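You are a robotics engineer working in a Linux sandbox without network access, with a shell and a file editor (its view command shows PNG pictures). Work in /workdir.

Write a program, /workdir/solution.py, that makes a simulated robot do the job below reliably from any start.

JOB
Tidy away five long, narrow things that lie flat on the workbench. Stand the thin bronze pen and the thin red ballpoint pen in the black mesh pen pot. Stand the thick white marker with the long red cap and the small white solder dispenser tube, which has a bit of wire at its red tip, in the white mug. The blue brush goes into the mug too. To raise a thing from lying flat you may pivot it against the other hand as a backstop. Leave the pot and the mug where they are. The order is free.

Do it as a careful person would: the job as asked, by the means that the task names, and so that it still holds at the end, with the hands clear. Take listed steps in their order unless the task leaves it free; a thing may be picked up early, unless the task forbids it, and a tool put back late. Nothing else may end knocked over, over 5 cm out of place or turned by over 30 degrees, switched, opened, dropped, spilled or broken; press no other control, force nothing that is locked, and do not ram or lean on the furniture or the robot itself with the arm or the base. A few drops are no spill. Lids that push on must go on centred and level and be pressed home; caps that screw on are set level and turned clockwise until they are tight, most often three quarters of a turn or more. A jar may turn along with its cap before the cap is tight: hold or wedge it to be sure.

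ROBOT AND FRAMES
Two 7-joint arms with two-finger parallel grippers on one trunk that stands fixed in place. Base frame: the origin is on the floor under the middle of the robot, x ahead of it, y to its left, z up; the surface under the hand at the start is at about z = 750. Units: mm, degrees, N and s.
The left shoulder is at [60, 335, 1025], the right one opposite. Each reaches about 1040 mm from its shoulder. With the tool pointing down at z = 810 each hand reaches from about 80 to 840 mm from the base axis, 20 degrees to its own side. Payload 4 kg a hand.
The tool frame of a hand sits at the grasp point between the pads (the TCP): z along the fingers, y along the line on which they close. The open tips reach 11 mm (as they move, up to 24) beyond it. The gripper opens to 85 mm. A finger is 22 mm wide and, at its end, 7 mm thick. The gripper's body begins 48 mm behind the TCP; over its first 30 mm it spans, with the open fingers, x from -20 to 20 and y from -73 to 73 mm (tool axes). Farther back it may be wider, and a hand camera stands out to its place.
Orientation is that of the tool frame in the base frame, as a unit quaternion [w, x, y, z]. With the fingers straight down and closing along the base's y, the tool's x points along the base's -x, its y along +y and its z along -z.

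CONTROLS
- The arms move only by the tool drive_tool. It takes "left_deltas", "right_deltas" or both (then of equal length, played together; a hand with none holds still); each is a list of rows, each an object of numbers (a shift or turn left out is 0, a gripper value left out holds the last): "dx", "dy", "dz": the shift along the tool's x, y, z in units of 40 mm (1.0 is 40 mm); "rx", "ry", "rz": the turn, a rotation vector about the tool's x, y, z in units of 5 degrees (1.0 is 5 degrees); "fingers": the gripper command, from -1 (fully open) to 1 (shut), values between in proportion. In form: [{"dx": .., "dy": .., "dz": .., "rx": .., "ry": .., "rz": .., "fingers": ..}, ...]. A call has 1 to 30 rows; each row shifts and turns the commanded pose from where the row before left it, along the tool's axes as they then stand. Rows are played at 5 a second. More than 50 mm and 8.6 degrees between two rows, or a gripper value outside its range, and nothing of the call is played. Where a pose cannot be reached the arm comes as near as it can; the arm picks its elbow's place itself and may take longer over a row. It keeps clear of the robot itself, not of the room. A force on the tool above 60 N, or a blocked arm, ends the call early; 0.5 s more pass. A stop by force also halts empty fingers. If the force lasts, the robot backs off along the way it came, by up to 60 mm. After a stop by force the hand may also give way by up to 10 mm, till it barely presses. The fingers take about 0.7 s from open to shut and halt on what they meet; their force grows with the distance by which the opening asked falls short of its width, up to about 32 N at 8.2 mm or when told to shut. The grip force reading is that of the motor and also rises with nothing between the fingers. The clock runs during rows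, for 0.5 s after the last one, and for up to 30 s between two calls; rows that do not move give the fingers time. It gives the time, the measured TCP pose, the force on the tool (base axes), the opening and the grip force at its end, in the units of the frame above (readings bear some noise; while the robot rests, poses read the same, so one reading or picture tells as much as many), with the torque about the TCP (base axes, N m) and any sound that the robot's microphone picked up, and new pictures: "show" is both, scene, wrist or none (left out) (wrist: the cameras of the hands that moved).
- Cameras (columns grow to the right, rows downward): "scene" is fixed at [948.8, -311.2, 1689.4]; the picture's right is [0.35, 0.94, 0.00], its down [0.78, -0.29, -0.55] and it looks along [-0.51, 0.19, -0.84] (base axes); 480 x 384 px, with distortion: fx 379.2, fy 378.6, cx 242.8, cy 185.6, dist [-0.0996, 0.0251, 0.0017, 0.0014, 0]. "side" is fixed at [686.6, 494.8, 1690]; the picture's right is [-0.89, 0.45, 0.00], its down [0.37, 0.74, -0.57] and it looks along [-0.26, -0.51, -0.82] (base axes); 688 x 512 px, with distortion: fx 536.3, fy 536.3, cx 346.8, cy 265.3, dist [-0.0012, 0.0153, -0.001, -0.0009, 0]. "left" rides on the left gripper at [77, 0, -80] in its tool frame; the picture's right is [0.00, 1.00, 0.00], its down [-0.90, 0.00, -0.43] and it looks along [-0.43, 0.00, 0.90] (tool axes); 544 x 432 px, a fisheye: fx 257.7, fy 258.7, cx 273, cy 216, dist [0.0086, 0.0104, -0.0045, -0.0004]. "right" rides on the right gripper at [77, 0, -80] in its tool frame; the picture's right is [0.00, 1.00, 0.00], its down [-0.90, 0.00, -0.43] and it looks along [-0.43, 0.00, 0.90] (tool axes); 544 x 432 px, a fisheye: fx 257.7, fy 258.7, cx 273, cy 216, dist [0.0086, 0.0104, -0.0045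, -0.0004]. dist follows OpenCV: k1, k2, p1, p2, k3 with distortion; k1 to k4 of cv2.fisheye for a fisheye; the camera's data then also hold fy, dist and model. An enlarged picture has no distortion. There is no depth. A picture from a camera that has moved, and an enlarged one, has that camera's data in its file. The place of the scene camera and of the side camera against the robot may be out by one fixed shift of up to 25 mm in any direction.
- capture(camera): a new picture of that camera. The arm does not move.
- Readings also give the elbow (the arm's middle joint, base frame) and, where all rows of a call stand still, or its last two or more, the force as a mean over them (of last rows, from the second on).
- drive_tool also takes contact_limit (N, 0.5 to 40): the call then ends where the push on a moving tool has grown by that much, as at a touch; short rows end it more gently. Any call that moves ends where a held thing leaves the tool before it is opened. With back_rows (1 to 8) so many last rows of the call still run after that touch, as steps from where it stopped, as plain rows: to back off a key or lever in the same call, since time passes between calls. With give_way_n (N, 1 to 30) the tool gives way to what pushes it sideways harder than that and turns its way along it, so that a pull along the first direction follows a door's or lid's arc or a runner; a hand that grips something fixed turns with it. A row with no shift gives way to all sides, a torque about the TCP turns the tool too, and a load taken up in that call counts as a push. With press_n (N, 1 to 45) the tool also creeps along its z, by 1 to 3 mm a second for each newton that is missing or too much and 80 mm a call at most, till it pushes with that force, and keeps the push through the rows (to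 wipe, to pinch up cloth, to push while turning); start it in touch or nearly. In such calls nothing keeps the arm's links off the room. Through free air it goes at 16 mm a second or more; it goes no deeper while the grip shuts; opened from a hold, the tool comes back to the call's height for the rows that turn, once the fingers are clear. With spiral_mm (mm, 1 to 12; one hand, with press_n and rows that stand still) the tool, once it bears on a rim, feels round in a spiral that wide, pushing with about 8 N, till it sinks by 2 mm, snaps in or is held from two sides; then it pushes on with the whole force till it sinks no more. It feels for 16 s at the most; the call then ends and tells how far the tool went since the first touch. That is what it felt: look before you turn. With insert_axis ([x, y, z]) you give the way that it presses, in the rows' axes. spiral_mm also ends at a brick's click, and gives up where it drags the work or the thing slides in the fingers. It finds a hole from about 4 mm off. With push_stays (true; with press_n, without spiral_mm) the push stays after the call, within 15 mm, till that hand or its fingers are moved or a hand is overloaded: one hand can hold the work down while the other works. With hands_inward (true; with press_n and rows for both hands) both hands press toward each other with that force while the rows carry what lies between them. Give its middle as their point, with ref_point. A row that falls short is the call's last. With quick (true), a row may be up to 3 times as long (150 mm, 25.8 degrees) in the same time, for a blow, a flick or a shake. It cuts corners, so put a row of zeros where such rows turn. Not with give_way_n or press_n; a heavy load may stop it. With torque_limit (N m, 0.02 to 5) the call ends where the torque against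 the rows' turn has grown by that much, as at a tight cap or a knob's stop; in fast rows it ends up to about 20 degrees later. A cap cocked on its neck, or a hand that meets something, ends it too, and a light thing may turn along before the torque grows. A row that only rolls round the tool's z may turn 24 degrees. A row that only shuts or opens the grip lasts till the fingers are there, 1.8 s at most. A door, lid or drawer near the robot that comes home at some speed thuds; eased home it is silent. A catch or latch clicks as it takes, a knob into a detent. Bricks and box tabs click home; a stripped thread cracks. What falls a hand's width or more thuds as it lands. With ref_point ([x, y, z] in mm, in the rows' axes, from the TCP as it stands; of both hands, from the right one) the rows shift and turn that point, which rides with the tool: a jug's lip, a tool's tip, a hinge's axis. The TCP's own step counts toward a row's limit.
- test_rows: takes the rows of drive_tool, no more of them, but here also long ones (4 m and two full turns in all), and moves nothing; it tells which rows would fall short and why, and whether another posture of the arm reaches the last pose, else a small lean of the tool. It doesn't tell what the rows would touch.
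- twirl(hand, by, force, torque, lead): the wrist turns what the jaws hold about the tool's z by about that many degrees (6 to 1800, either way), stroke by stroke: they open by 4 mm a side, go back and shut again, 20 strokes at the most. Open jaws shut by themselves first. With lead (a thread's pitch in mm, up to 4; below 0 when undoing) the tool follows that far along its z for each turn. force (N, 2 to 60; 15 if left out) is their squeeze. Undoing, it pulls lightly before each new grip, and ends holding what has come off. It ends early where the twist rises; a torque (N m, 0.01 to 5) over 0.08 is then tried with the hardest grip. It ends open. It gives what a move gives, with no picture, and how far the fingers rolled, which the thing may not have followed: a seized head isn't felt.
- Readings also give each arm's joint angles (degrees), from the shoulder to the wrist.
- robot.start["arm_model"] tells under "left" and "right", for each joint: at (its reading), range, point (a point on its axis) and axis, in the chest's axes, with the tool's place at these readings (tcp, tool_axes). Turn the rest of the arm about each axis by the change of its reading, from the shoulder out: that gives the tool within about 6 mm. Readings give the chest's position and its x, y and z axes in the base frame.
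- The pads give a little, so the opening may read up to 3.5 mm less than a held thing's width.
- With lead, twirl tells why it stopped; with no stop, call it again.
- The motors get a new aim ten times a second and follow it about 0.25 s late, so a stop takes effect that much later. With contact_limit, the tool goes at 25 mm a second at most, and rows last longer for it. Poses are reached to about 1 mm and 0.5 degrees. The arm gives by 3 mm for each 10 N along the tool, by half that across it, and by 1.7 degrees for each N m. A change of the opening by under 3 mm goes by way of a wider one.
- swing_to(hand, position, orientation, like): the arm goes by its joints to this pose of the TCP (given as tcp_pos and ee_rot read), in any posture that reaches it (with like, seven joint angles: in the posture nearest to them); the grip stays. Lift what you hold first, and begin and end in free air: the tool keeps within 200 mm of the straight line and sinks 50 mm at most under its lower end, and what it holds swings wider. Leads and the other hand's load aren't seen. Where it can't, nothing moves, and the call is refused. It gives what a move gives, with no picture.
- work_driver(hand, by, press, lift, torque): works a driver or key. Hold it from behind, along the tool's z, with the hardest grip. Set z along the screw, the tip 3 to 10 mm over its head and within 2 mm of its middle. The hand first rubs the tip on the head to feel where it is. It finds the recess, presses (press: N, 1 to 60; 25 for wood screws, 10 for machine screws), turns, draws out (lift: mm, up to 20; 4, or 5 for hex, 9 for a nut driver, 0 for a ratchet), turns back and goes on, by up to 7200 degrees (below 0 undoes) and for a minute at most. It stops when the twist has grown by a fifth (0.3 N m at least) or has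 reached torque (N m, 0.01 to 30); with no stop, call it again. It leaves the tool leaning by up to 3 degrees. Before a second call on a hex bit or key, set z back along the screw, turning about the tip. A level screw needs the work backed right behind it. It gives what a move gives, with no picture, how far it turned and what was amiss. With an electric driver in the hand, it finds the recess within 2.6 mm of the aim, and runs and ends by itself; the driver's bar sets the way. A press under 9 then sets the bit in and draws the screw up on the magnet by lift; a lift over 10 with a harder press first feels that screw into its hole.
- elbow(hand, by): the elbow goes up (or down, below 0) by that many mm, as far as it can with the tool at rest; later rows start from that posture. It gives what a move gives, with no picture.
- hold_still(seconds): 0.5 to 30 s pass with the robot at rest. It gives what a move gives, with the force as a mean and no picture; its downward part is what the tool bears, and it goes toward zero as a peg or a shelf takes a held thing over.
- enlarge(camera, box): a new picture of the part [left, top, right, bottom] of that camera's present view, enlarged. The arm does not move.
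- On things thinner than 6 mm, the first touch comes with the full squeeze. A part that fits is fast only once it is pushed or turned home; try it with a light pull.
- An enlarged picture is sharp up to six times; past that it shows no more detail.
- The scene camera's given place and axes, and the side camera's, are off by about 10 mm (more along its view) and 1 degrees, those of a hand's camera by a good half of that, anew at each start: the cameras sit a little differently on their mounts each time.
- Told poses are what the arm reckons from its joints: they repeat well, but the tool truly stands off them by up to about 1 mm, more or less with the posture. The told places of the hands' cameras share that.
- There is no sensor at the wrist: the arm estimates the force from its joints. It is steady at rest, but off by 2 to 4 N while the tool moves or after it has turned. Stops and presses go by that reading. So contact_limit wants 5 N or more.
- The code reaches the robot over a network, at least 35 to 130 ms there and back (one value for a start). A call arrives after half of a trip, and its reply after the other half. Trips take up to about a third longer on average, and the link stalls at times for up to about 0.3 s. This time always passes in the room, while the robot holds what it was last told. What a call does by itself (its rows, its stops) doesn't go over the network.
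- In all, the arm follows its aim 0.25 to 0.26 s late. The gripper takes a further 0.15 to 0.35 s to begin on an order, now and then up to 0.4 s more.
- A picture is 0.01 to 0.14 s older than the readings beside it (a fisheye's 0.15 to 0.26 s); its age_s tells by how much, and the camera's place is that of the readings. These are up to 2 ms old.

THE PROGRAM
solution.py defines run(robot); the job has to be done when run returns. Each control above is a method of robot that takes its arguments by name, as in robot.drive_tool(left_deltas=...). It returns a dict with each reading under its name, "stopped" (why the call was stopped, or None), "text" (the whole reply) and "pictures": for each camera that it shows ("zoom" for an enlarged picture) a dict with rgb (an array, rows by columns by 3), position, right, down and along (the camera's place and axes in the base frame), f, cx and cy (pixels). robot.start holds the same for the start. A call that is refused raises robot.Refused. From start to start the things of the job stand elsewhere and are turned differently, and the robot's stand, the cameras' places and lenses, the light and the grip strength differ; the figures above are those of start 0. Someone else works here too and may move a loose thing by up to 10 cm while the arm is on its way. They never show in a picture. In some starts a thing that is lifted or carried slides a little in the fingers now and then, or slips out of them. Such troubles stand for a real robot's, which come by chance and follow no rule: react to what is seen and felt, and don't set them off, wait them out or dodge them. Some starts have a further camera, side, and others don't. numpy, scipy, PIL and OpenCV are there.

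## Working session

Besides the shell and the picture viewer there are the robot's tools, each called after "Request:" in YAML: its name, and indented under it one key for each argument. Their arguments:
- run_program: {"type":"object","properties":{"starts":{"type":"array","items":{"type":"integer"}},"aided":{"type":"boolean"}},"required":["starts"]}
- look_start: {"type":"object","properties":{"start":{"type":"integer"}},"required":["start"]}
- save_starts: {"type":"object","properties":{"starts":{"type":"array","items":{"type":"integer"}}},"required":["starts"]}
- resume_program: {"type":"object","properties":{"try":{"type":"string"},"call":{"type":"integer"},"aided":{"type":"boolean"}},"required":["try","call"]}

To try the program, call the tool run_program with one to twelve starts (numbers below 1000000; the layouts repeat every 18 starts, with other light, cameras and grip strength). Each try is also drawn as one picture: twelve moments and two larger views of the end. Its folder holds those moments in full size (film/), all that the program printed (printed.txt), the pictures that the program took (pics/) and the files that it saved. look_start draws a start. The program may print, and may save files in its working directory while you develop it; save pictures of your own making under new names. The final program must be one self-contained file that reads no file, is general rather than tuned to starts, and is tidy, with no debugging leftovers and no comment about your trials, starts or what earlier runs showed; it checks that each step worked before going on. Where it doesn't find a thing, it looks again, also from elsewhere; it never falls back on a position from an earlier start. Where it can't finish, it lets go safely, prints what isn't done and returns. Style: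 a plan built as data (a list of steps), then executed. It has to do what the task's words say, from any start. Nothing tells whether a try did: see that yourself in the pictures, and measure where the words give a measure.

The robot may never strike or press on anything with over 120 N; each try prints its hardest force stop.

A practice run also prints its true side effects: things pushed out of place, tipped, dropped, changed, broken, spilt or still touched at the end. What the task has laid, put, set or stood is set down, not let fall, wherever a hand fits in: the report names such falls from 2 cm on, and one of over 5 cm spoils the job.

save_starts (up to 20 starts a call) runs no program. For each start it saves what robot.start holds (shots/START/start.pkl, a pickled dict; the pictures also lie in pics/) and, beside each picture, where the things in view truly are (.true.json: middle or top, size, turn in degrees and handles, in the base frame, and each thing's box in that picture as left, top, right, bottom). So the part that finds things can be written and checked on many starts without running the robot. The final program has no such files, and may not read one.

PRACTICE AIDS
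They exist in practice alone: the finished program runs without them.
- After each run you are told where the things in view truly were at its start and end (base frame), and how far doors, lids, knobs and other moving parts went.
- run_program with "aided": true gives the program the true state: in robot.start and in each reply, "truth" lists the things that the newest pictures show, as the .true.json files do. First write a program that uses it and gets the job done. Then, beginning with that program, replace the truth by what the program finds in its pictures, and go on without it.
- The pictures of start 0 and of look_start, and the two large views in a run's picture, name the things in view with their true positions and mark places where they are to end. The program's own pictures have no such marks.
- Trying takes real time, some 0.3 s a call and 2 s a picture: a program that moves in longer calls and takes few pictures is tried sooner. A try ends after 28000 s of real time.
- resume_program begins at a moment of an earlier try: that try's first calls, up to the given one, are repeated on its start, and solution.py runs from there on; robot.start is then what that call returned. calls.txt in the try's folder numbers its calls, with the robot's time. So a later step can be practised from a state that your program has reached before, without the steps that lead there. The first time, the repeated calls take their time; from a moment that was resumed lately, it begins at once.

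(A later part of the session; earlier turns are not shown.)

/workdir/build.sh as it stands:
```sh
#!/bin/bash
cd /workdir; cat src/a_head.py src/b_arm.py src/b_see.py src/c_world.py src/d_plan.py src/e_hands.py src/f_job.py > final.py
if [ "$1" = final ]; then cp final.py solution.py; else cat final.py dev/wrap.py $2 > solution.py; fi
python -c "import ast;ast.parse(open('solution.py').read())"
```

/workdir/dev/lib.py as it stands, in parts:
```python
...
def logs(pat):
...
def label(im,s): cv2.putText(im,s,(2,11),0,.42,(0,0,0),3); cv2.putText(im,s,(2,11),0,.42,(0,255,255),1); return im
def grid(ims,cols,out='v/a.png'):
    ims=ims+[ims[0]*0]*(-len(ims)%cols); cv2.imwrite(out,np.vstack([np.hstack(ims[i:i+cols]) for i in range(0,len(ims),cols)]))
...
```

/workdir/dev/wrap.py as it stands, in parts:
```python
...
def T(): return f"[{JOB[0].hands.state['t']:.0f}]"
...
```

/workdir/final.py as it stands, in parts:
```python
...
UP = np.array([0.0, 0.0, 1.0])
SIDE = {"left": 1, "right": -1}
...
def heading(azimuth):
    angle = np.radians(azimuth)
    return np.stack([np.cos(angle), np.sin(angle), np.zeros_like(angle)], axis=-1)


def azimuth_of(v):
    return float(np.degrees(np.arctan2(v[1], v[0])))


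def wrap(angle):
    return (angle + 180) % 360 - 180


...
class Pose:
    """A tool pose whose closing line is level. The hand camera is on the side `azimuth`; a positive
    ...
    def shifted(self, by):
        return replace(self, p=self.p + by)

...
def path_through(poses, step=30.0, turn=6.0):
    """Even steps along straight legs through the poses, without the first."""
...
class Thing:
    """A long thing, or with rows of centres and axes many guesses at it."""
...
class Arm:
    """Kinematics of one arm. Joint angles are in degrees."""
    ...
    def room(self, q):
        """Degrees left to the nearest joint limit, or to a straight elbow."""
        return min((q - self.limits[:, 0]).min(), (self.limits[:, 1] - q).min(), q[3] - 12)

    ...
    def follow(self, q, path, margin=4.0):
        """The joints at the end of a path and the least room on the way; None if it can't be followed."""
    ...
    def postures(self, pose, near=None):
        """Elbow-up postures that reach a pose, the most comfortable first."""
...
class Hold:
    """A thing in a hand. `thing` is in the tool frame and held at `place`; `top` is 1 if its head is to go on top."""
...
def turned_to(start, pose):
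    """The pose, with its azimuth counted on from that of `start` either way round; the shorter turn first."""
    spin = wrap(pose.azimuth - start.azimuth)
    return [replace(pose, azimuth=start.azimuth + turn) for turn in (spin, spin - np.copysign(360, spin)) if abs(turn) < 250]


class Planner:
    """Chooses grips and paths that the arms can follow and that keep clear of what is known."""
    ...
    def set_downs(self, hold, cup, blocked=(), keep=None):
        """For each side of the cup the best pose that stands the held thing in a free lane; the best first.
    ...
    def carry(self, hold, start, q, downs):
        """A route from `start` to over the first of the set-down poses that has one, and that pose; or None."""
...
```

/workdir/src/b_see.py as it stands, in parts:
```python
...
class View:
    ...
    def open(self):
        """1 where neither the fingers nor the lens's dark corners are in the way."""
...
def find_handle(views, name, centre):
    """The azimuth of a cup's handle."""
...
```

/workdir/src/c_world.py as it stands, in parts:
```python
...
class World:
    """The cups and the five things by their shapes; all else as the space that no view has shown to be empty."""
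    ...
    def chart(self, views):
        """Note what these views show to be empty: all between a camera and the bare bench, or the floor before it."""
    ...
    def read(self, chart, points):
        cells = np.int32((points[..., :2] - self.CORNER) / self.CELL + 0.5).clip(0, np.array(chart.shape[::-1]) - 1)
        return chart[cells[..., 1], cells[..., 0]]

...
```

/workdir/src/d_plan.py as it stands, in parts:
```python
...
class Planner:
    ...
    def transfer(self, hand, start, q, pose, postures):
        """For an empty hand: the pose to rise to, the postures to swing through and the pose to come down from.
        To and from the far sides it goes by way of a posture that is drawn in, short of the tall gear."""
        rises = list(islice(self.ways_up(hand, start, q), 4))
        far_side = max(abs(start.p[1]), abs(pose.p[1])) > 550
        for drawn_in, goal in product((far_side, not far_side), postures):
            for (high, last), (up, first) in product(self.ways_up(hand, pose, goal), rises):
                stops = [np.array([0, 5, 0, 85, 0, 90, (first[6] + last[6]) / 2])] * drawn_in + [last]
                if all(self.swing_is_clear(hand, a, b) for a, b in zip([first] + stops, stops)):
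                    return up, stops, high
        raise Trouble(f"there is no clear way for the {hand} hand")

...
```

```bash
cd /workdir; cat src/f_job.py dev/wrap.py dev/surveyonly.py; cat dev/lib.py
```

```text
# ---------------------------------------------------------------- the job

class Job:
    """The steps of the plan, and what they need."""

    def __init__(self, robot):
        self.hands, self.world = Hands(robot), World()
        self.planner = Planner(self.hands.arms, self.world)
        self.mounts = {}    # hand -> the correction of its camera's place
        self.hand = "right"  # the one at work; the other is parked
        self.hold = None    # what it holds
        self.trail = []     # the poses that it has come through since it gripped that
        self.unseen = set()  # things that were let go in a cup but not seen there

    # ---- getting about

    def travel(self, hand, pose, posture=None):
        """Take an empty hand to a pose by way of the cruising height."""
        hands = self.hands
        postures = hands.arms[hand].postures(pose, near=hands.joints(hand)) if posture is None else [posture]
        up, stops, high = self.planner.transfer(hand, hands.pose(hand), hands.joints(hand), pose, postures)
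        if np.linalg.norm(up.p - hands.pose(hand).p) > 1:
            hands.go(hand, up)
        for stop in stops:
            hands.swing(hand, stop)
        if high is not pose:
            hands.go(hand, pose)

    def park(self, hand):
        pose = Pose(np.array([280.0, 600 * SIDE[hand], 1100]), -30 * SIDE[hand], 0)
        if np.linalg.norm(self.hands.pose(hand).p - pose.p) > 20:
            self.travel(hand, pose)

    def work_with(self, hand):
        self.park("left" if hand == "right" else "right")
        self.hand = hand

    # ---- looking

    def look(self, box=None):
        return View(self.hands.picture(self.hand, box), self.mounts.get(self.hand, np.zeros(6)))

    def tour(self, viewpoints):
        """Views over the bench from both hands. A hand's first views also calibrate its camera."""
        views = []
        for hand in sorted(SIDE, key=lambda hand: hand != self.hand):
            self.work_with(hand)
            taken = []
            for x, y, azimuth, tilt in viewpoints[hand]:
                self.travel(hand, Pose(np.array([x, y, CRUISE + 20]), azimuth, tilt))
                if self.hands.opening(hand) < 80:
                    self.hands.fingers(hand, 85)
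                taken.append(self.look())
            if hand not in self.mounts:
                self.mounts[hand] = calibrate(taken)
            views += [View(view.picture, self.mounts[hand]) for view in taken]
        return views

    def spot(self, views, name):
        """Note where the views show a cup, or a thing lying on the bench; return whether they do."""
        world = self.world
        if name in CUPS:
            score, centre = find_cup(views, name)
            if score < CUPS[name].evident:
                return False
            world.place_cup(name, centre)
            world.handles[name] = find_handle(views, name, centre)
        else:
            score, thing = find_lying(views, name, [thing for other, thing in world.things.items() if other != name])
            if score < 0.42:
                return False
            world.things[name] = thing
            world.inside.pop(name, None)
            self.unseen.discard(name)
        return True

    def survey(self):
        """Find the cups and all that isn't known to be in them, looking again from elsewhere for what is missing."""
        world, views = self.world, []
        missing = list(CUPS) + [name for name in KINDS if name not in world.inside or name in self.unseen]
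        world.things = {name: world.things[name] for name in world.inside}
        for viewpoints in TOURS:
            views += self.tour(viewpoints)
            missing = [name for name in missing if not self.spot(views, name)]
            if not missing:
                break
        world.chart(views)

    def inspect(self, cup, views=()):
        """Look into a cup from three sides, and note how its things stand."""
        world, hand, views = self.world, self.hand, list(views)
        arm, centre = self.hands.arms[hand], world.cups[cup]
        for side in (0, 120, 240):
            eye = centre + 45 * heading(side) + (BENCH + 320) * UP
            poses = [Pose(eye, azimuth, tilt).placed(CAMERA, eye)
                     for azimuth, tilt in product((self.hands.pose(hand).azimuth, azimuth_of(eye - arm.shoulder)), (3, 18, 32))]
            for pose in islice(filter(arm.postures, poses), 1):
                self.travel(hand, pose)
                whole = self.look()
                corner = np.clip(whole.project(centre + (BENCH + 75) * UP) - 85, 0, np.array(whole.rgb.shape[1::-1]) - 170)
                views += [whole, self.look(box=[int(value) for value in (*corner, *(corner + 170))])]
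        score, centre = fit_cup(views, cup, centre)
        if score > CUPS[cup].evident:
            world.place_cup(cup, centre)
        for name in [name for name in KINDS if world.inside.get(name) == cup]:
            score, thing = fit_standing(views, name, cup, world.cups[cup], np.sign(world.things[name].axis[2]))
            if score > 0.17:
                world.things[name] = thing
                views = [view.without(thing) for view in views]
                self.unseen.discard(name)
            else:
                self.unseen.add(name)

    def confirm(self, pick):
        """The pick, set right by a close look at its thing."""
        hold = pick.hold
        view, known = self.look(), self.world.things[hold.thing.name]
        score, seen = fit_lying([view], fit_lying([view], known)[1])
        if score < 0.3 or np.linalg.norm(seen.spine - known.spine, axis=1).max() > 14:
            raise Trouble(f"the {known.name} is not where it was")
        self.world.things[known.name] = seen
        better = self.planner.pick_at(seen, hold.hand, hold.place, hold.top, pick.pose.tilt)
        return replace(better, pose=turned_to(pick.pose, better.pose)[0])

    # ---- handling

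    def check_grip(self):
        thing = self.hold.thing
        if not 4 < self.hands.opening(self.hand) < thing.kind.width + 7:
            raise Trouble(f"the {thing.name} is not in the fingers")

    def take(self, pick):
        """Grip a lying thing."""
        hands, hand, name = self.hands, pick.hold.hand, pick.hold.thing.name
        self.work_with(hand)
        hands.fingers(hand, open_width(name))
        self.travel(hand, pick.hover, pick.posture)
        pick = self.confirm(pick)
        hands.go(hand, pick.hover, pick.pose.shifted(28 * UP), step=12, contact_limit=8)
        pick = self.confirm(pick)
        hands.go(hand, pick.pose.shifted(24 * UP))
        if hands.feel_down(hand, pick.pose, 6) > 4.5:
            raise Trouble(f"the fingers met something beside the {name}")
        hands.fingers(hand, 0)
        pose, thing = hands.pose(hand, near=pick.pose.azimuth), self.world.things[name]
        self.hold = replace(pick.hold, thing=Thing(name, pose.to_tool(thing.centre), thing.axis @ pose.axes))
        self.trail = [pose]
        self.check_grip()

    def bring(self, route):
        for pose in route:
            for leg in path_through([self.trail[-1], pose], 700, 130):
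                self.hands.go(self.hand, leg)
                self.trail.append(leg)
                self.check_grip()

    def lay_down(self, pose):
        """Lower the held thing onto the bench, and let go."""
        name, laid = self.hold.thing.name, self.hold.seen_from(pose)
        self.hands.feel_down(self.hand, pose, 6)
        self.hands.fingers(self.hand, open_width(name))
        self.world.things[name], self.hold = lying(name, *laid.centre[:2], azimuth_of(laid.axis)), None
        self.hands.go(self.hand, pose.shifted(105 * UP))

    def lower_into(self, cup):
        """Turn the thing that has just been gripped upright and lower it to the cup's floor, in a free lane."""
        hands, planner, hand = self.hands, self.planner, self.hand
        gripped, blocked, end = self.hold.thing, [], None
        pattern = edges_along(self.look(), gripped)
        self.bring([self.trail[0].shifted(105 * UP)])
        for _ in range(7):
            downs = planner.set_downs(self.hold, cup, blocked, keep=end and end.azimuth)
            way = planner.carry(self.hold, self.trail[-1], hands.joints(hand), downs)
            if not way:
                break
            route, end = way
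            self.bring(route)
            view, planned = self.look(), self.hold
            score, held = fit_held(view, pattern, gripped, planned.place)
            if score < 0.4:
                raise Trouble(f"the {gripped.name} has slipped too far")
            self.hold = replace(planned, thing=held)
            score, centre = fit_cup([view], cup, self.world.cups[cup])
            if score < CUPS[cup].evident:
                raise Trouble(f"the {cup} is not where it was")
            shift = self.world.place_cup(cup, centre)
            if np.linalg.norm(self.hold.foot - planned.foot) > 4 or np.linalg.norm(shift) > 6:
                continue
            end = end.shifted(shift)
            hands.feel_down(hand, end, 5)
            self.check_grip()
            foot = hands.pose(hand).to_base(self.hold.foot)
            if foot[2] < BENCH + CUPS[cup].floor + 16:
                return
            blocked.append(foot)
            hands.go(hand, self.trail[-1], step=15)
        raise Trouble(f"there is no way into the {cup} for the {gripped.name}")

    def let_go_in(self, cup):
        hands, hand, name = self.hands, self.hand, self.hold.thing.name
        pose = hands.pose(hand)
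        hands.fingers(hand, release_width(name))
        self.world.things[name], self.world.inside[name], self.hold = self.hold.seen_from(pose), cup, None
        self.unseen.add(name)
        hands.go(hand, *withdrawal(pose), step=15)

    def free_hand(self):
        """After trouble: take what is still held back the way it came, open the fingers and rise off the bench."""
        hands, hand = self.hands, self.hand
        if self.hold and hands.opening(hand) > 1.5:
            for pose in self.trail[:0:-1]:
                hands.drive(hand, [pose])
            self.lay_down(self.trail[0])
        if self.hold:
            hands.fingers(hand, open_width(self.hold.thing.name))
            self.hold = None
        if hands.pose(hand).p[2] < BENCH + 120:
            hands.drive(hand, [hands.pose(hand).at_height(BENCH + 130)], step=15)

    # ---- the steps

    def stand(self, name, cup):
        """Stand a thing in a cup, first laying it elsewhere if it is hard to get at."""
        world, planner = self.world, self.planner
        for _ in range(8):
            if name in world.inside or name not in world.things or cup not in world.cups:
                return
            pick = planner.standing(world.things[name], cup)
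            aside = None if pick and pick.cost < 35 else planner.relaying(world.things[name], cup, pick.cost - 10 if pick else np.inf)
            if not pick and not aside:
                return
            try:
                if aside:
                    pick, route, end = aside
                    self.take(pick)
                    self.bring(route)
                    self.lay_down(end)
                else:
                    self.take(pick)
                    self.lower_into(cup)
                    self.let_go_in(cup)
                    self.inspect(cup, [self.look()])
                    if self.unseen:
                        self.survey()
            except Trouble as trouble:
                print(f"Trying again: {trouble}")
                planner.failed.append(pick.pose)
                self.free_hand()
                self.survey()

    def check(self):
        """Look into both cups once more, and make up for what is not in them."""
        for cup in self.world.cups:
            self.inspect(cup)
        if self.unseen or len(self.world.inside) < len(KINDS):
            self.survey()
            for step, *arguments in PLAN:
                if step == "stand":
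                    self.stand(*arguments)

    def finish(self):
        """Take both hands out of the way."""
        self.free_hand()
        for hand in SIDE:
            self.park(hand)

    def report(self):
        for name in KINDS:
            if name not in self.world.inside:
                print(f"Not done: the {name} is not put away.")
            elif name in self.unseen:
                print(f"Not sure: the {name} was let go in the {self.world.inside[name]}, but could not be seen there.")
            else:
                print(f"Done: the {name} stands in the {self.world.inside[name]}.")


def run(robot):
    job = Job(robot)
    for step, *arguments in PLAN:
        try:
            getattr(job, step)(*arguments)
        except Trouble as trouble:
            print(f"The step {(step, *arguments)} broke off: {trouble}")
    job.report()
# ======== dev wrapper: logs only, never feeds truth to the job
import pickle,time,sys,traceback
NAMES={"solder tube":"solder wire dispenser","marker":"marker pen","brush":"antistatic brush","red pen":"pen","bronze pen":"bronze pen","mug":"mug","pot":"pen pot"}
LOG=[]; TR={}; JOB=[]
np.set_printoptions(suppress=True,precision=1,linewidth=200)
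def T(): return f"[{JOB[0].hands.state['t']:.0f}]"
_call=Hands.call
def call(s,control,**k):
    r=_call(s,control,**k); TR['n']=TR.get('n',0)+1
    if r.get('pictures'): TR['truth']=[t for t in r.get('truth',[]) if t['name'] in NAMES.values()]
    if r.get('stopped'): print('   STOP',T(),'call',TR['n'],control,str(r['stopped'])[:150])
    if 'sound' in r.get('text','').lower() or 'thud' in r.get('text',''): print('   SOUND',T(),[l for l in r['text'].split('\n') if 'ound' in l or 'thud' in l])
    return r
Hands.call=call
def tr(n):
    for t in TR.get('truth',[]):
        if t['name']==NAMES[n]: return t
def terr(n,c):
    t=tr(n)
    if not t: return ''
    u=np.array(t['centre'])
    if n=='mug': u=u-19*heading(t['yaw'])
    return (c-u)[:2 if n in CUPS else 3]
_look=Job.look
def look(s,box=None):
    v=_look(s,box); f=sys._getframe(1); tag=f.f_code.co_name
    LOG.append(dict(tag=tag,cam=s.hand,pic=v.picture,truth=TR.get('truth',[]),mount=s.mounts.get(s.hand),inside=dict(s.world.inside),call=TR['n'],
        things={k:(t.centre,t.axis) for k,t in s.world.things.items()},cups=dict(s.world.cups),joints=s.hands.joints(s.hand),name=TR.get('name'),
        hold=s.hold and (s.hold.thing.centre,s.hold.thing.axis,s.hold.place,s.hold.top)))
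    return v
Job.look=look
def wrapf(name,show):
    f=globals()[name]
    def g(*a,**k):
        r=f(*a,**k); who=sys._getframe(1).f_code.co_name
        if who in('spot','confirm','inspect','lower_into'): show(who,r,*a)
        return r
    globals()[name]=g
wrapf('find_lying',lambda w,r,v,n,o:print(f'   find {n} {r[0]:.2f}',r[1].centre[:2],round(azimuth_of(r[1].axis)),terr(n,r[1].centre)))
wrapf('find_cup',lambda w,r,v,n:print(f'   find {n} {r[0]:.2f}',r[1][:2],terr(n,r[1])))
wrapf('fit_lying',lambda w,r,v,t:print(f'   confirm {r[0]:.2f} by {np.linalg.norm(r[1].spine-t.spine,axis=1).max():.1f}',terr(t.name,r[1].centre)))
wrapf('fit_cup',lambda w,r,v,n,c:print(f'   {w} {n} {r[0]:.2f}',(r[1]-c)[:2],terr(n,r[1])))
wrapf('fit_standing',lambda w,r,v,n,*a:print(f'      in {n} {r[0]:.2f} lean {np.degrees(np.arccos(abs(r[1].axis[2]))):.0f}',terr(n,r[1].centre)))
wrapf('fit_held',lambda w,r,v,p,g,pl:print(f'   held {r[0]:.2f} slide {(r[1].at(pl)-g.at(pl))@g.axis:.0f} turn {np.degrees(np.arcsin(r[1].axis@np.cross([0,1,0],g.axis))):.1f} open {v.picture["opening"]}',terr(g.name,v.from_tool(r[1].centre))))
_take=Job.take
def take(s,p):
    TR['name']=p.hold.thing.name; print(T(),'call',TR['n'],'TAKE',p.hold.thing.name,p.hold.hand,'place',p.hold.place,'top',p.hold.top,'tilt',p.pose.tilt,'az',round(p.pose.azimuth),'cost',round(p.cost)); _take(s,p); print('   grip',s.hands.opening(s.hand),'z',s.trail[0].p[2].round(1))
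Job.take=take
_fd=Hands.feel_down
def fd(s,h,pose,force):
    j=JOB[0]
    if force==5:
        n=j.hold.thing.name; cup=[c for st,*c in PLAN if c and c[0]==n][0][1]; R=j.world.rings(without=n); sp=j.hold.seen_from(pose).spine
        print('   down az',round(pose.azimuth),'lean',round(pose.tilt-j.hold.upright_tilt),'foot',(pose.to_base(j.hold.foot)-j.world.cups[cup]).round(),'lane',(gaps(sp,R)-j.hold.thing.kind.radii).min().round(1),'hand',round(gap(pose.to_base(hand_points(release_width(n))),R),1))
    r=_fd(s,h,pose,force)
    if r>.1: print('   left',round(r,1))
    return r
Hands.feel_down=fd
_ld=Job.lay_down
def ld(s,pose): print(T(),'LAY',pose.p,round(pose.azimuth)); _ld(s,pose)
Job.lay_down=ld
_init=Job.__init__
def init(s,r): _init(s,r); JOB.append(s)
Job.__init__=init
_run=run
def run(robot):
    try: _run(robot); print('END',T(),'calls',TR['n'],'cpu',round(time.process_time()))
    except Exception: print(traceback.format_exc())
    finally:
        pickle.dump(LOG,open('log.pkl','wb')); print(' '*3000)
def _both(s):
    s.survey(); s.tour(TOURS[1])
Job.both=_both
PLAN[:]=[("both",)]
import pickle,sys,glob,time,os,json
for f in ('src/a_head.py','src/b_arm.py','src/b_see.py','src/c_world.py','src/d_plan.py','src/e_hands.py','src/f_job.py','dev/truthworld.py'): exec(compile(open(f).read(),f,'exec'))
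np.set_printoptions(suppress=True,precision=1,linewidth=190)
def logs(pat):
    for f in sorted(glob.glob(pat+'/log.pkl'),key=lambda f:(f[:8],int(f.split('start')[1].split('/')[0].split('_')[0]))):
        L=pickle.load(open(f,'rb'))
        if 'aim' in L[0]:
            M=pickle.load(open(f.replace('log.pkl','mount.pkl'),'rb')); L=[e for e in L if e['cam'] in SIDE]
            for e in L:
                st=e['state']; cam=e['cam']; p,R=np.array(st[cam+'_tcp_pos']),Rotation.from_quat(np.roll(st[cam+'_ee_rot'],-1)).as_matrix()
                e['pic'].update(position=p+R@CAMERA,tcp=p,tool=R,opening=st[cam+'_opening']); e['tag']={'survey':'tour'}.get(e['tag'],e['tag'])
        else:
            M={e['cam']:e['mount'] for e in L if e['mount'] is not None}
        for e in L: e['view']=View(e['pic'],M.get(e['cam'],np.zeros(6)))
        yield f[5:-8],L
class TW:
    def __init__(s,T): s.cups={};s.things={};s.inside={}; from_truth(s,T)
def err(t,u): d=t.centre-u.centre; return np.array([d@u.axis,d@np.cross(UP,u.axis),wrap(azimuth_of(t.axis)-azimuth_of(u.axis))]).round(1)
def strip(v,t,k=2):
    side=unit(np.cross(t.axis,t.centre-v.position)); U,V=np.meshgrid(np.arange(-85,85,1/k),np.arange(-20,20,1/k))
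    return v.sample(v.rgb,t.at(U)+V[...,None]*side)[...,::-1].copy()
def label(im,s): cv2.putText(im,s,(2,11),0,.42,(0,0,0),3); cv2.putText(im,s,(2,11),0,.42,(0,255,255),1); return im
def grid(ims,cols,out='v/a.png'):
    ims=ims+[ims[0]*0]*(-len(ims)%cols); cv2.imwrite(out,np.vstack([np.hstack(ims[i:i+cols]) for i in range(0,len(ims),cols)]))
def world_of(L,n=6):
    S=[e for e in L if e['tag']=='tour'][:n]; T=sum((e['truth'] for e in S),[]); w=World(); from_truth(w,T); w.handles={'mug':[t['yaw'] for t in T if t['name']=='mug'][0]}
    w.chart([e['view'] for e in S]); return w
ST=pickle.load(open('shots/0/start.pkl','rb'))
```

```bash
cd /workdir; sed -i 's/far_side = max(abs(start.p\[1\]), abs(pose.p\[1\])) > 550/far_side = bool(max(abs(start.p[1]), abs(pose.p[1])) > 550)/' src/d_plan.py; ./build.sh dev
```

```text
(no output)
```

Request:
run_program:
  starts: [4]
  aided: true

```text
start 4: the program ran to its end; ended at 1014 s after 474 calls; force stops 0; side effects: none; picture: runs/010_start4/film.png
truly, at the start (base frame, mm): bronze pen middle [663.0, -430.0, 755.0], turned -43.0 degrees; pen pot middle [526.0, 33.0, 799.0], turned 6.0 degrees; pen middle [286.0, 2.0, 755.0], turned 88.0 degrees; antistatic brush middle [463.0, 351.0, 756.0], turned 148.0 degrees; mug middle [392.0, -104.0, 799.0], turned -77.0 degrees; marker pen middle [339.0, 167.0, 759.0], turned 97.0 degrees; solder wire dispenser middle [448.0, 140.0, 758.0], turned -90.0 degrees; leather desk pad middle [474.0, -138.0, 751.0], turned -179.0 degrees; red hook-up wire middle [468.0, -286.0, 784.0]; blue hook-up wire middle [463.0, -284.0, 782.0]; debug adapter middle [516.0, -213.0, 766.0], turned 180.0 degrees; black hook-up wire middle [470.0, -287.0, 781.0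]; ribbon cable middle [514.0, -237.0, 766.0], turned to -0.0 degrees (shut 0.0, open 80.0); orange hook-up wire middle [475.0, -288.0, 778.0]; ribbon cable middle [514.0, -254.0, 768.0], turned to 0.0 degrees (shut 0.0, open 80.0); teal hook-up wire middle [478.0, -289.0, 775.0]
truly, at the end (base frame, mm): bronze pen middle [543.0, 49.0, 819.0], turned -106.0 degrees; pen pot middle [526.0, 33.0, 799.0], turned 6.0 degrees; pen middle [504.0, 42.0, 822.0], turned 161.0 degrees; antistatic brush middle [390.0, -100.0, 819.0], turned 142.0 degrees; mug middle [392.0, -104.0, 799.0], turned -77.0 degrees; marker pen middle [405.0, -88.0, 826.0], turned -13.0 degrees; solder wire dispenser middle [383.0, -109.0, 820.0], turned 170.0 degrees; probe needle seven middle [367.0, -491.0, 789.0], slid to -0.0 (shut 0.0, open 12.0); probe needle six middle [383.0, -495.0, 790.0], slid to -0.0 (shut 0.0, open 12.0); probe needle five middle [391.0, -494.0, 789.0], slid to -0.0 (shut 0.0, open 12.0); red test lead middle [352.0, -626.0, 759.0]; test lead clip middle [436.0, -515.0, 797.0], turned 176.0 degrees; probe needle three middle [420.0, -506.0, 790.0], slid to 0.0 (shut 0.0, open 4.0); needle post seven middle [381.0, -454.0, 787.0], turned to 0.0 degrees (shut 0.0, open 25.0); needle post six middle [395.0, -455.0, 787.0], turned to 0.0 degrees (shut 0.0, open 25.0); needle post five middle [409.0, -456.0, 787.0], turned to 0.0 degrees (shut 0.0, open 25.0)
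truly, parts that move: ribbon cable turns from 0 (shut) to 80 (open) degrees: -0 at the start, -0 to -0 on the way, 0 at the end; ribbon cable turns from 0 (shut) to 80 (open) degrees: 0 at the start, 0 to 0 on the way, 0 at the end; ribbon cable turns from 0 (shut) to 80 (open) degrees: -0 at the start, -0.2 to -0 on the way, 0 at the end; ribbon cable turns from 0 (shut) to 80 (open) degrees: -0.2 at the start, -0.2 to -0.2 on the way, -0.2 at the end; ribbon cable turns from 0 (shut) to 80 (open) degrees: 0.1 at the start, 0.1 to 0.2 on the way, 0.2 at the end; ribbon cable turns from 0 (shut) to 80 (open) degrees: -0.1 at the start, -0.1 to -0.1 on the way, -0.1 at the end; ribbon cable turns from 0 (shut) to 80 (open) degrees: -0 at the start, -0 to -0 on the way, -0 at the end; ribbon cable turns from 0 (shut) to 80 (open) degrees: 0 at the start, 0 to 0 on the way, 0 at the end
```

```bash
cd /workdir; cat runs/010_start4/printed.txt | cut -c1-200 | grep -v '^ *$'
```

```text
   find mug 0.47 [389.  -85.7] [ 1.3 -0.2]
   find pot 0.69 [526.9  33.2] [0.9 0.2]
   find marker 0.62 [338.6 165.1] 98 [-0.4 -1.9  0. ]
   find brush 0.66 [465.8 349.9] 148 [ 2.8 -1.1  4. ]
   find solder tube 0.60 [447.7 140.9] 0 [-0.3  0.9  0. ]
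   find red pen 0.41 [284.    2.7] 88 [-2.   0.7  0. ]
   find bronze pen 0.60 [ 666.8 -426.2] -133 [3.8 3.8 0. ]
   find red pen 0.45 [283.6   2.9] 87 [-2.4  0.9  0. ]
[96] call 45 TAKE solder tube left place -24 top 1 tilt 0 az 180 cost 0
   confirm 0.58 by 0.9 [-1.1  0.9  0. ]
   confirm 0.58 by 0.0 [-1.1  0.9  0. ]
   confirm 0.48 by 0.6 [-1.7  0.9  0. ]
   confirm 0.48 by 0.0 [-1.7  0.9  0. ]
   grip 14.8 z 775.2
[140] LAY [442.  115.  775.2] 270
[145] call 64 TAKE solder tube left place 7 top 1 tilt 52 az -90 cost 0
   confirm 0.66 by 3.3 [-0.7  1.1  0. ]
   confirm 0.66 by 0.0 [-0.7  1.1  0. ]
   confirm 0.66 by 1.0 [-1.1  1.7  0. ]
   confirm 0.66 by 0.0 [-1.1  1.7  0. ]
   grip 15.6 z 774.5
   held 0.75 slide 0 turn 0.0 open 15.6 [-0.7 -1.   1.4]
   lower_into mug 0.43 [ 0.  -1.2] [ 1.3 -1.4]
   down az 60 lean 14 foot [  3.   5. 765.] lane 15.9 hand 7.0
   inspect mug 0.62 [-0.8  0. ] [ 0.5 -1.4]
      in solder tube 0.44 lean 17 [ 2.4 -2.  -0.1]
[201] call 102 TAKE marker left place 38 top 1 tilt 52 az -82 cost 0
   confirm 0.67 by 1.4 [-1.  -0.8  0. ]
   confirm 0.67 by 0.0 [-1.  -0.8  0. ]
   confirm 0.68 by 1.5 [-1.7  0.1  0. ]
   confirm 0.68 by 0.0 [-1.7  0.1  0. ]
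   grip 20.0 z 774.5
   held 0.91 slide -1 turn -0.0 open 20.0 [ 0.8  0.1 -0.2]
   lower_into mug 0.69 [0.  1.3] [ 0.5 -0.1]
   down az -195 lean 0 foot [ 17.   0. 759.] lane 6.4 hand 10.3
   inspect mug 0.61 [1.1 0. ] [ 1.6 -0.1]
      in marker 0.30 lean 4 [3.1 2.5 0.4]
      in solder tube 0.38 lean 26 [ 3.8  3.6 -3.9]
[279] call 141 TAKE brush left place -42 top -1 tilt 44 az 148 cost 6
   confirm 0.76 by 4.0 [-0.6  0.8  4. ]
   confirm 0.76 by 0.0 [-0.6  0.8  4. ]
   confirm 0.77 by 0.6 [-0.4  0.5  4. ]
   confirm 0.77 by 0.0 [-0.4  0.5  4. ]
   grip 13.7 z 776.0
   held 0.78 slide 2 turn -1.5 open 13.7 [-0.   3.8 -3.9]
   lower_into mug 0.46 [-0.9  0. ] [ 0.6 -0.1]
   down az 105 lean -2 foot [ 12.  16. 758.] lane 1.3 hand 5.9
   STOP [339] call 164 drive_tool stopped in row 7 (left hand): the force on the tool changed by as much as was asked; the commanded pose now lies on the row's line, as far along as th
   left 128.1
   held 0.67 slide 1 turn -3.7 open 13.3 [ 0.2  5.4 -3.1]
   lower_into mug 0.43 [0.9 0.6] [1.5 0.5]
   held 0.70 slide 1 turn -2.3 open 13.3 [ 1.3  7.  -2.9]
   lower_into mug 0.53 [-0.2 -0.5] [1.3 0. ]
   down az 90 lean 2 foot [-21.  11. 760.] lane 1.4 hand 9.4
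   inspect mug 0.52 [-0.7 -0.5] [ 0.7 -0.4]
      in marker 0.27 lean 3 [1.9 0.5 1.4]
      in brush 0.38 lean 11 [18.1 -3.7 10.8]
      in solder tube 0.40 lean 3 [33.   7.1  2.4]
[387] call 191 TAKE red pen left place 26 top 1 tilt 36 az -93 cost 27
   confirm 0.45 by 8.0 [-3.7  4.6  0. ]
   confirm 0.46 by 3.1 [-3.6  1.5  0. ]
   confirm 0.15 by 13.0 [-63.8 -84.3   1. ]
   confirm 0.17 by 7.5 [-63.9 -91.8   1. ]
Trying again: the red pen is not where it was
   find mug 0.44 [389.5 -85.7] [ 1.8 -0.2]
   find pot 0.70 [526.8  33.5] [0.8 0.5]
   find red pen 0.63 [339.7  79.1] 86 [-0.3  2.1  1. ]
   find bronze pen 0.57 [ 665.9 -426.2] 47 [2.9 3.8 0. ]
[464] call 225 TAKE red pen left place 36 top 1 tilt 52 az -94 cost 3
   confirm 0.75 by 0.7 [-0.4  1.5  1. ]
   confirm 0.75 by 0.0 [-0.4  1.5  1. ]
   confirm 0.78 by 1.6 [-1.3  2.4  1. ]
   confirm 0.78 by 0.0 [-1.3  2.4  1. ]
   grip 9.2 z 774.5
   held 0.76 slide -1 turn 0.0 open 9.2 [1.5 0.1 1.4]
   lower_into pot 0.73 [-0.2 -0.6] [ 0.7 -0. ]
   down az 60 lean 0 foot [  0.  -0. 754.] lane 32.0 hand 13.8
   inspect pot 0.68 [-0.3 -0.7] [ 0.4 -0.7]
      in red pen 0.82 lean 18 [ 0.5 -0.1  0.4]
[542] call 267 TAKE bronze pen right place 14 top -1 tilt 0 az 47 cost 4
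   confirm 0.63 by 0.9 [3.5 3.  0. ]
   confirm 0.63 by 0.0 [3.5 3.  0. ]
   confirm 0.48 by 0.3 [3.5 3.  0. ]
   confirm 0.48 by 1.8 [2.3 1.8 0. ]
   grip 10.4 z 775.2
[611] LAY [ 734.7 -442.7  775.2] -45
[616] call 289 TAKE bronze pen right place -32 top -1 tilt 36 az -45 cost 19
   confirm 0.73 by 1.8 [ 1.6 -2.2  0. ]
   confirm 0.73 by 0.0 [ 1.6 -2.2  0. ]
   confirm 0.65 by 1.3 [ 0.8 -2.   0. ]
   confirm 0.65 by 0.0 [ 0.8 -2.   0. ]
   grip 10.4 z 777.0
Trying again: there is no way into the pot for the bronze pen
[638] LAY [ 688.4 -397.4  777. ] -45
   find mug 0.41 [389.  -85.2] [1.3 0.2]
   find pot 0.65 [526.1  33.9] [0.1 0.9]
   find bronze pen 0.71 [ 714.  -420.9] 135 [-0.   1.1  0. ]
[697] call 335 TAKE bronze pen right place 0 top 1 tilt 14 az -45 cost 5
   confirm 0.71 by 5.1 [ 2.5 -3.1  0. ]
   confirm 0.71 by 0.0 [ 2.5 -3.1  0. ]
   confirm 0.66 by 1.0 [ 2.6 -3.8  0. ]
   confirm 0.66 by 0.0 [ 2.6 -3.8  0. ]
   grip 10.0 z 777.1
[750] LAY [720.4 -46.6 777.1] 45
[757] call 356 TAKE bronze pen right place 32 top 1 tilt 36 az 45 cost 16
   confirm 0.62 by 9.2 [2.7 1.2 0. ]
   confirm 0.62 by 0.0 [2.7 1.2 0. ]
   confirm 0.34 by 3.0 [ 2.4 -1.3  0. ]
   confirm 0.34 by 0.0 [ 2.4 -1.3  0. ]
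   grip 10.4 z 777.0
   held 0.73 slide 1 turn 0.0 open 10.4 [ 0.7 -0.7  0.7]
   lower_into pot 0.00 [0. 0.] [0.1 0.9]
Trying again: the pot is not where it was
[796] LAY [684.1 -72.9 777. ] 45
   find mug 0.43 [389.  -85.7] [ 1.2 -0.2]
   find pot 0.64 [526.6  33.4] [0.6 0.4]
   find bronze pen 0.70 [709.5 -44.3] 46 [0.5 1.7 0. ]
[848] call 406 TAKE bronze pen right place -32 top -1 tilt 44 az 46 cost 6
   confirm 0.52 by 2.6 [ 0.7 -0.6  0. ]
   confirm 0.52 by 0.0 [ 0.7 -0.6  0. ]
   confirm 0.39 by 1.7 [2.2 0.  0. ]
   confirm 0.39 by 0.0 [2.2 0.  0. ]
   grip 10.4 z 776.0
   held 0.82 slide 0 turn -1.5 open 10.4 [ 1.2 -0.1 -2.2]
   lower_into pot 0.65 [0.8 0.6] [1.4 1. ]
   down az -120 lean -2 foot [ 18.  16. 755.] lane 7.6 hand 4.6
   inspect pot 0.70 [-1.2 -1.3] [ 0.2 -0.4]
      in red pen 0.81 lean 18 [0.8 1.  0.7]
      in bronze pen 0.56 lean 1 [0.7 0.3 1. ]
   inspect mug 0.53 [-1.1 -0.2] [ 0.2 -0.4]
      in marker 0.27 lean 5 [2.3 2.3 1.3]
      in brush 0.32 lean 1 [13.6 -9.  12. ]
      in solder tube 0.37 lean 6 [-1.  -7.   2.2]
   inspect pot 0.68 [0.5 0.2] [ 0.6 -0.2]
      in red pen 0.85 lean 18 [0.5 0.5 0.4]
      in bronze pen 0.53 lean 1 [0.6 0.7 1. ]
Done: the marker stands in the mug.
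Done: the brush stands in the mug.
Done: the solder tube stands in the mug.
Done: the red pen stands in the pot.
Done: the bronze pen stands in the pot.
END [1014] calls 474 cpu 268
```

View /workdir/runs/010_start4/film.png

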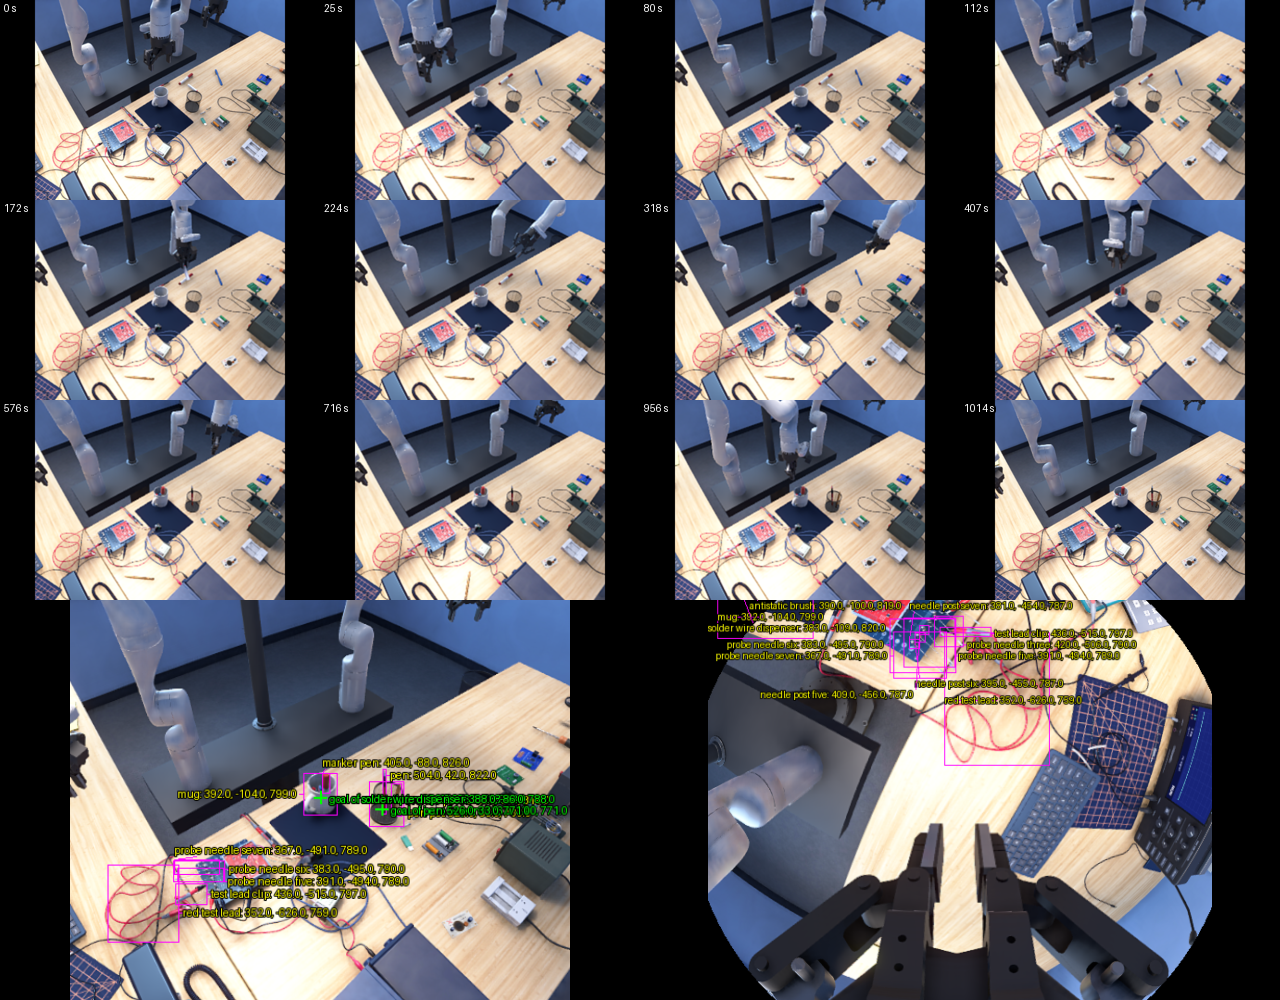

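```bash
cd /workdir; export OMP_NUM_THREADS=1; cat > dev/t20.py <<'E'
exec(open('dev/lib.py').read())
name,L=next(logs(sys.argv[1]))
tags=sys.argv[2].split(',')
ims=[]
for i,e in enumerate(L):
    if e['tag'] in tags and (len(sys.argv)<4 or int(sys.argv[3])<=e['call']<=int(sys.argv[4])):
        im=cv2.resize(e['view'].rgb[...,::-1],(544,432))
        ims.append(label(im,f"{e['call']} {e['tag']} {e['name']} {e['cam']}")); print(i,e['call'],e['tag'],e['pic']['tcp'],e['joints'])
grid(ims,3)
E
timeout 200 python dev/t20.py runs/010_start4 lower_into,confirm 289 380
```

```text
70 295 confirm [ 690.2 -398.5  882.4] [ 27.2  43.6  33.8  93.   11.3  24.8 -60.4]
71 298 confirm [ 688.6 -397.4  804.9] [ 27.4  51.9  34.1  95.9   9.6  15.1 -63.3]
72 303 lower_into [ 688.6 -397.4  776.9] [ 27.6  55.4  34.3  95.8   8.5  12.7 -64.7]
79 345 confirm [ 717.8 -424.5  882.6] [  2.2  49.   13.5  63.8  -1.7  57.3 -38.6]
80 348 confirm [ 719.8 -428.5  804.9] [  1.9  54.6  13.3  67.4  -2.4  48.2 -39.4]
81 362 confirm [690.7 -76.7 882.3] [ -0.5  44.5 -24.3  88.8  -4.9  17.9  36.8]
82 365 confirm [684.1 -70.6 805.1] [  0.5  51.8 -24.   92.3  -3.6   7.3  37.5]
83 370 lower_into [683.9 -73.  777.1] [ -0.3  55.2 -24.7  92.5  -2.5   4.5  38.7]
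84 375 lower_into [ 531.    32.  1007.1] [ 24.9  27.   12.  105.7 -81.2  50.2 -61.9]
```

View /workdir/v/a.png

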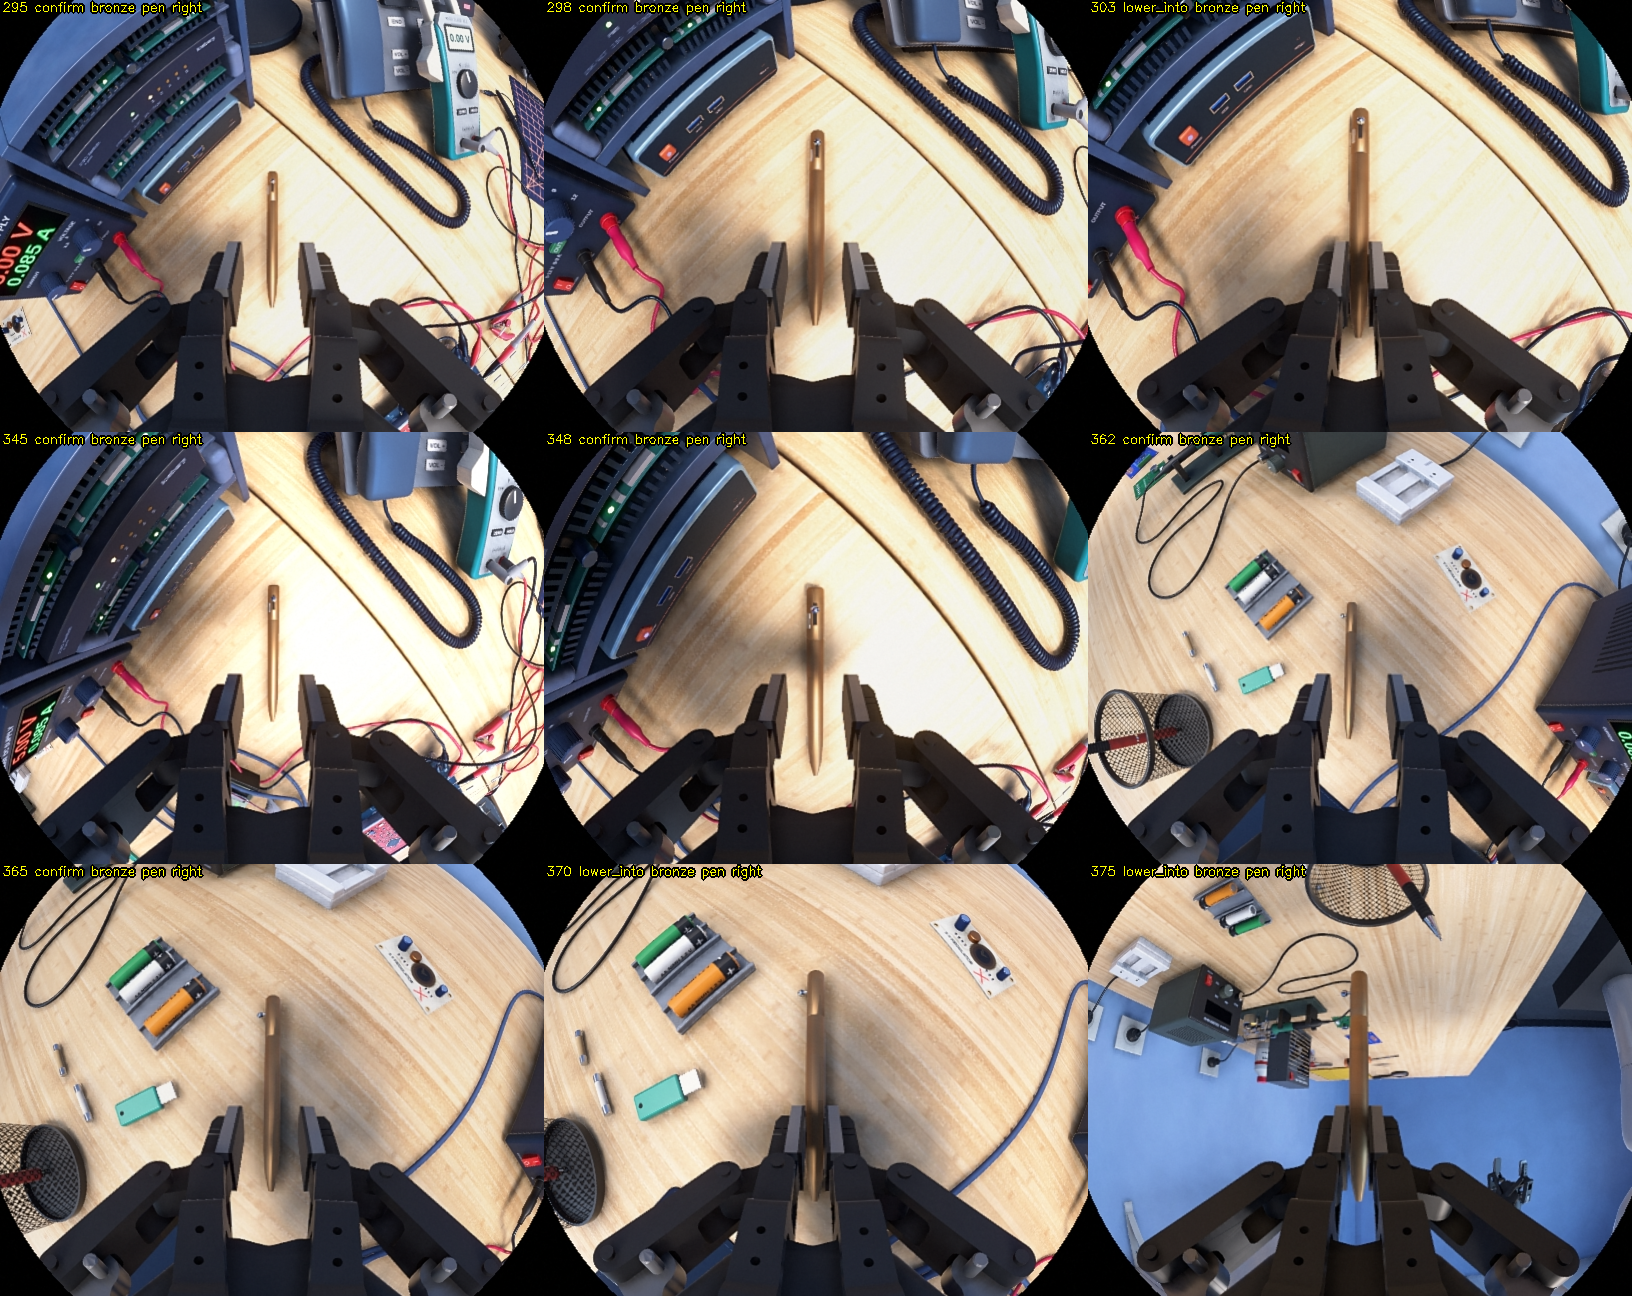

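```bash
cd /workdir; export OMP_NUM_THREADS=1; cat >> dev/lib.py <<'E'
def world_at(L,i):
    """the job's own world at log entry i"""
    e=L[i]; w=World(); T=[j for j in range(i) if L[j]['tag']=='tour']; last=[T[-1]]
    while last[0]-1 in T: last.insert(0,last[0]-1)
    nxt=L[last[-1]+1]
    w.cups=dict(nxt['cups']); w.things={k:Thing(k,*v) for k,v in nxt['things'].items()}; w.inside=dict(nxt['inside'])
    V=[L[j]['view'] for j in last]; w.handles={c:find_handle(V,c,w.cups[c]) for c in w.cups}; w.chart(V)
    w.cups=dict(e['cups']); w.things={k:Thing(k,*v) for k,v in e['things'].items()}; w.inside=dict(e['inside'])
    return w
def pose_of(e):
    p,A=e['pic']['tcp'],e['pic']['tool']; az=azimuth_of(A[:,1])+90
    return Pose(p,wrap(az),np.degrees(np.arctan2(A[:,2]@heading(az),-A[2,2])))
def hold_of(e): c,a,pl,top=e['hold']; return Hold(e['cam'],Thing(e['name'],c,a),pl,top)
def arms_of(name):
    st=pickle.load(open('shots/%d/start.pkl'%(int(name.split('start')[1].split('_')[0])%18),'rb')); return {h:Arm(st,h) for h in SIDE}
E
cat > dev/t21.py <<'E'
exec(open('dev/lib.py').read())
name,L=next(logs('runs/010_start4'))
w=world_at(L,72); A=arms_of(name); P=Planner(A,w); h=hold_of(L[72]); start=pose_of(L[72]).shifted(105*UP)
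q=A['right'].follow(L[72]['joints'],path_through([pose_of(L[72]),start]))[0]; print(q)
downs=P.set_downs(h,'pot'); print([(d.azimuth,round(d.tilt)) for d in downs])
print(P.carry(h,start,q,downs))
for q2 in A['right'].postures(start): r=P.carry(h,start,q2,downs); print(q2,r and (len(r[0]),r[1].azimuth))
arm=A['right']
for d in downs:
  for end in turned_to(start,d):
    print(end.azimuth,[ (x.round(),round(arm.room(x))) for x in arm.postures(end)][:2])
E
timeout 500 python dev/t21.py; python - <<'E'
import pickle;s=pickle.load(open('/workdir/shots/4/start.pkl','rb'));print(s['arm_model']['right']['range'],s['arm_model']['right']['point'])
E
```

```text
[ 27.7  43.7  34.3  93.3  10.8  24.8 -60.1]
[(90, -54), (75, -54), (60, -54), (45, -54), (15, -54)]
None
[ 27.9  43.8  34.7  93.3  10.   24.7 -59.5] None
[ 12.5  40.4   9.   92.6  44.8  31.6 -87.3] None
[ 36.9  49.3  52.   93.7 -22.3  26.1 -32.5] None
90.0 []
-270.0 []
75.0 []
-285.0 []
60.0 []
45.0 []
15.0 []
[[-175.0, 175.0], [-126.0, 126.0], [-175.0, 175.0], [2.0, 145.0], [-175.0, 175.0], [-117.0, 117.0], [-175.0, 175.0]] [[60.0, -330.0, -128.4], [60.3, -335.4, 0.0], [128.7, -337.7, 199.0], [193.1, -328.6, 399.2], [356.0, -199.3, 384.2], [440.6, -136.1, 376.0], [440.2, -135.4, 208.6]]
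```

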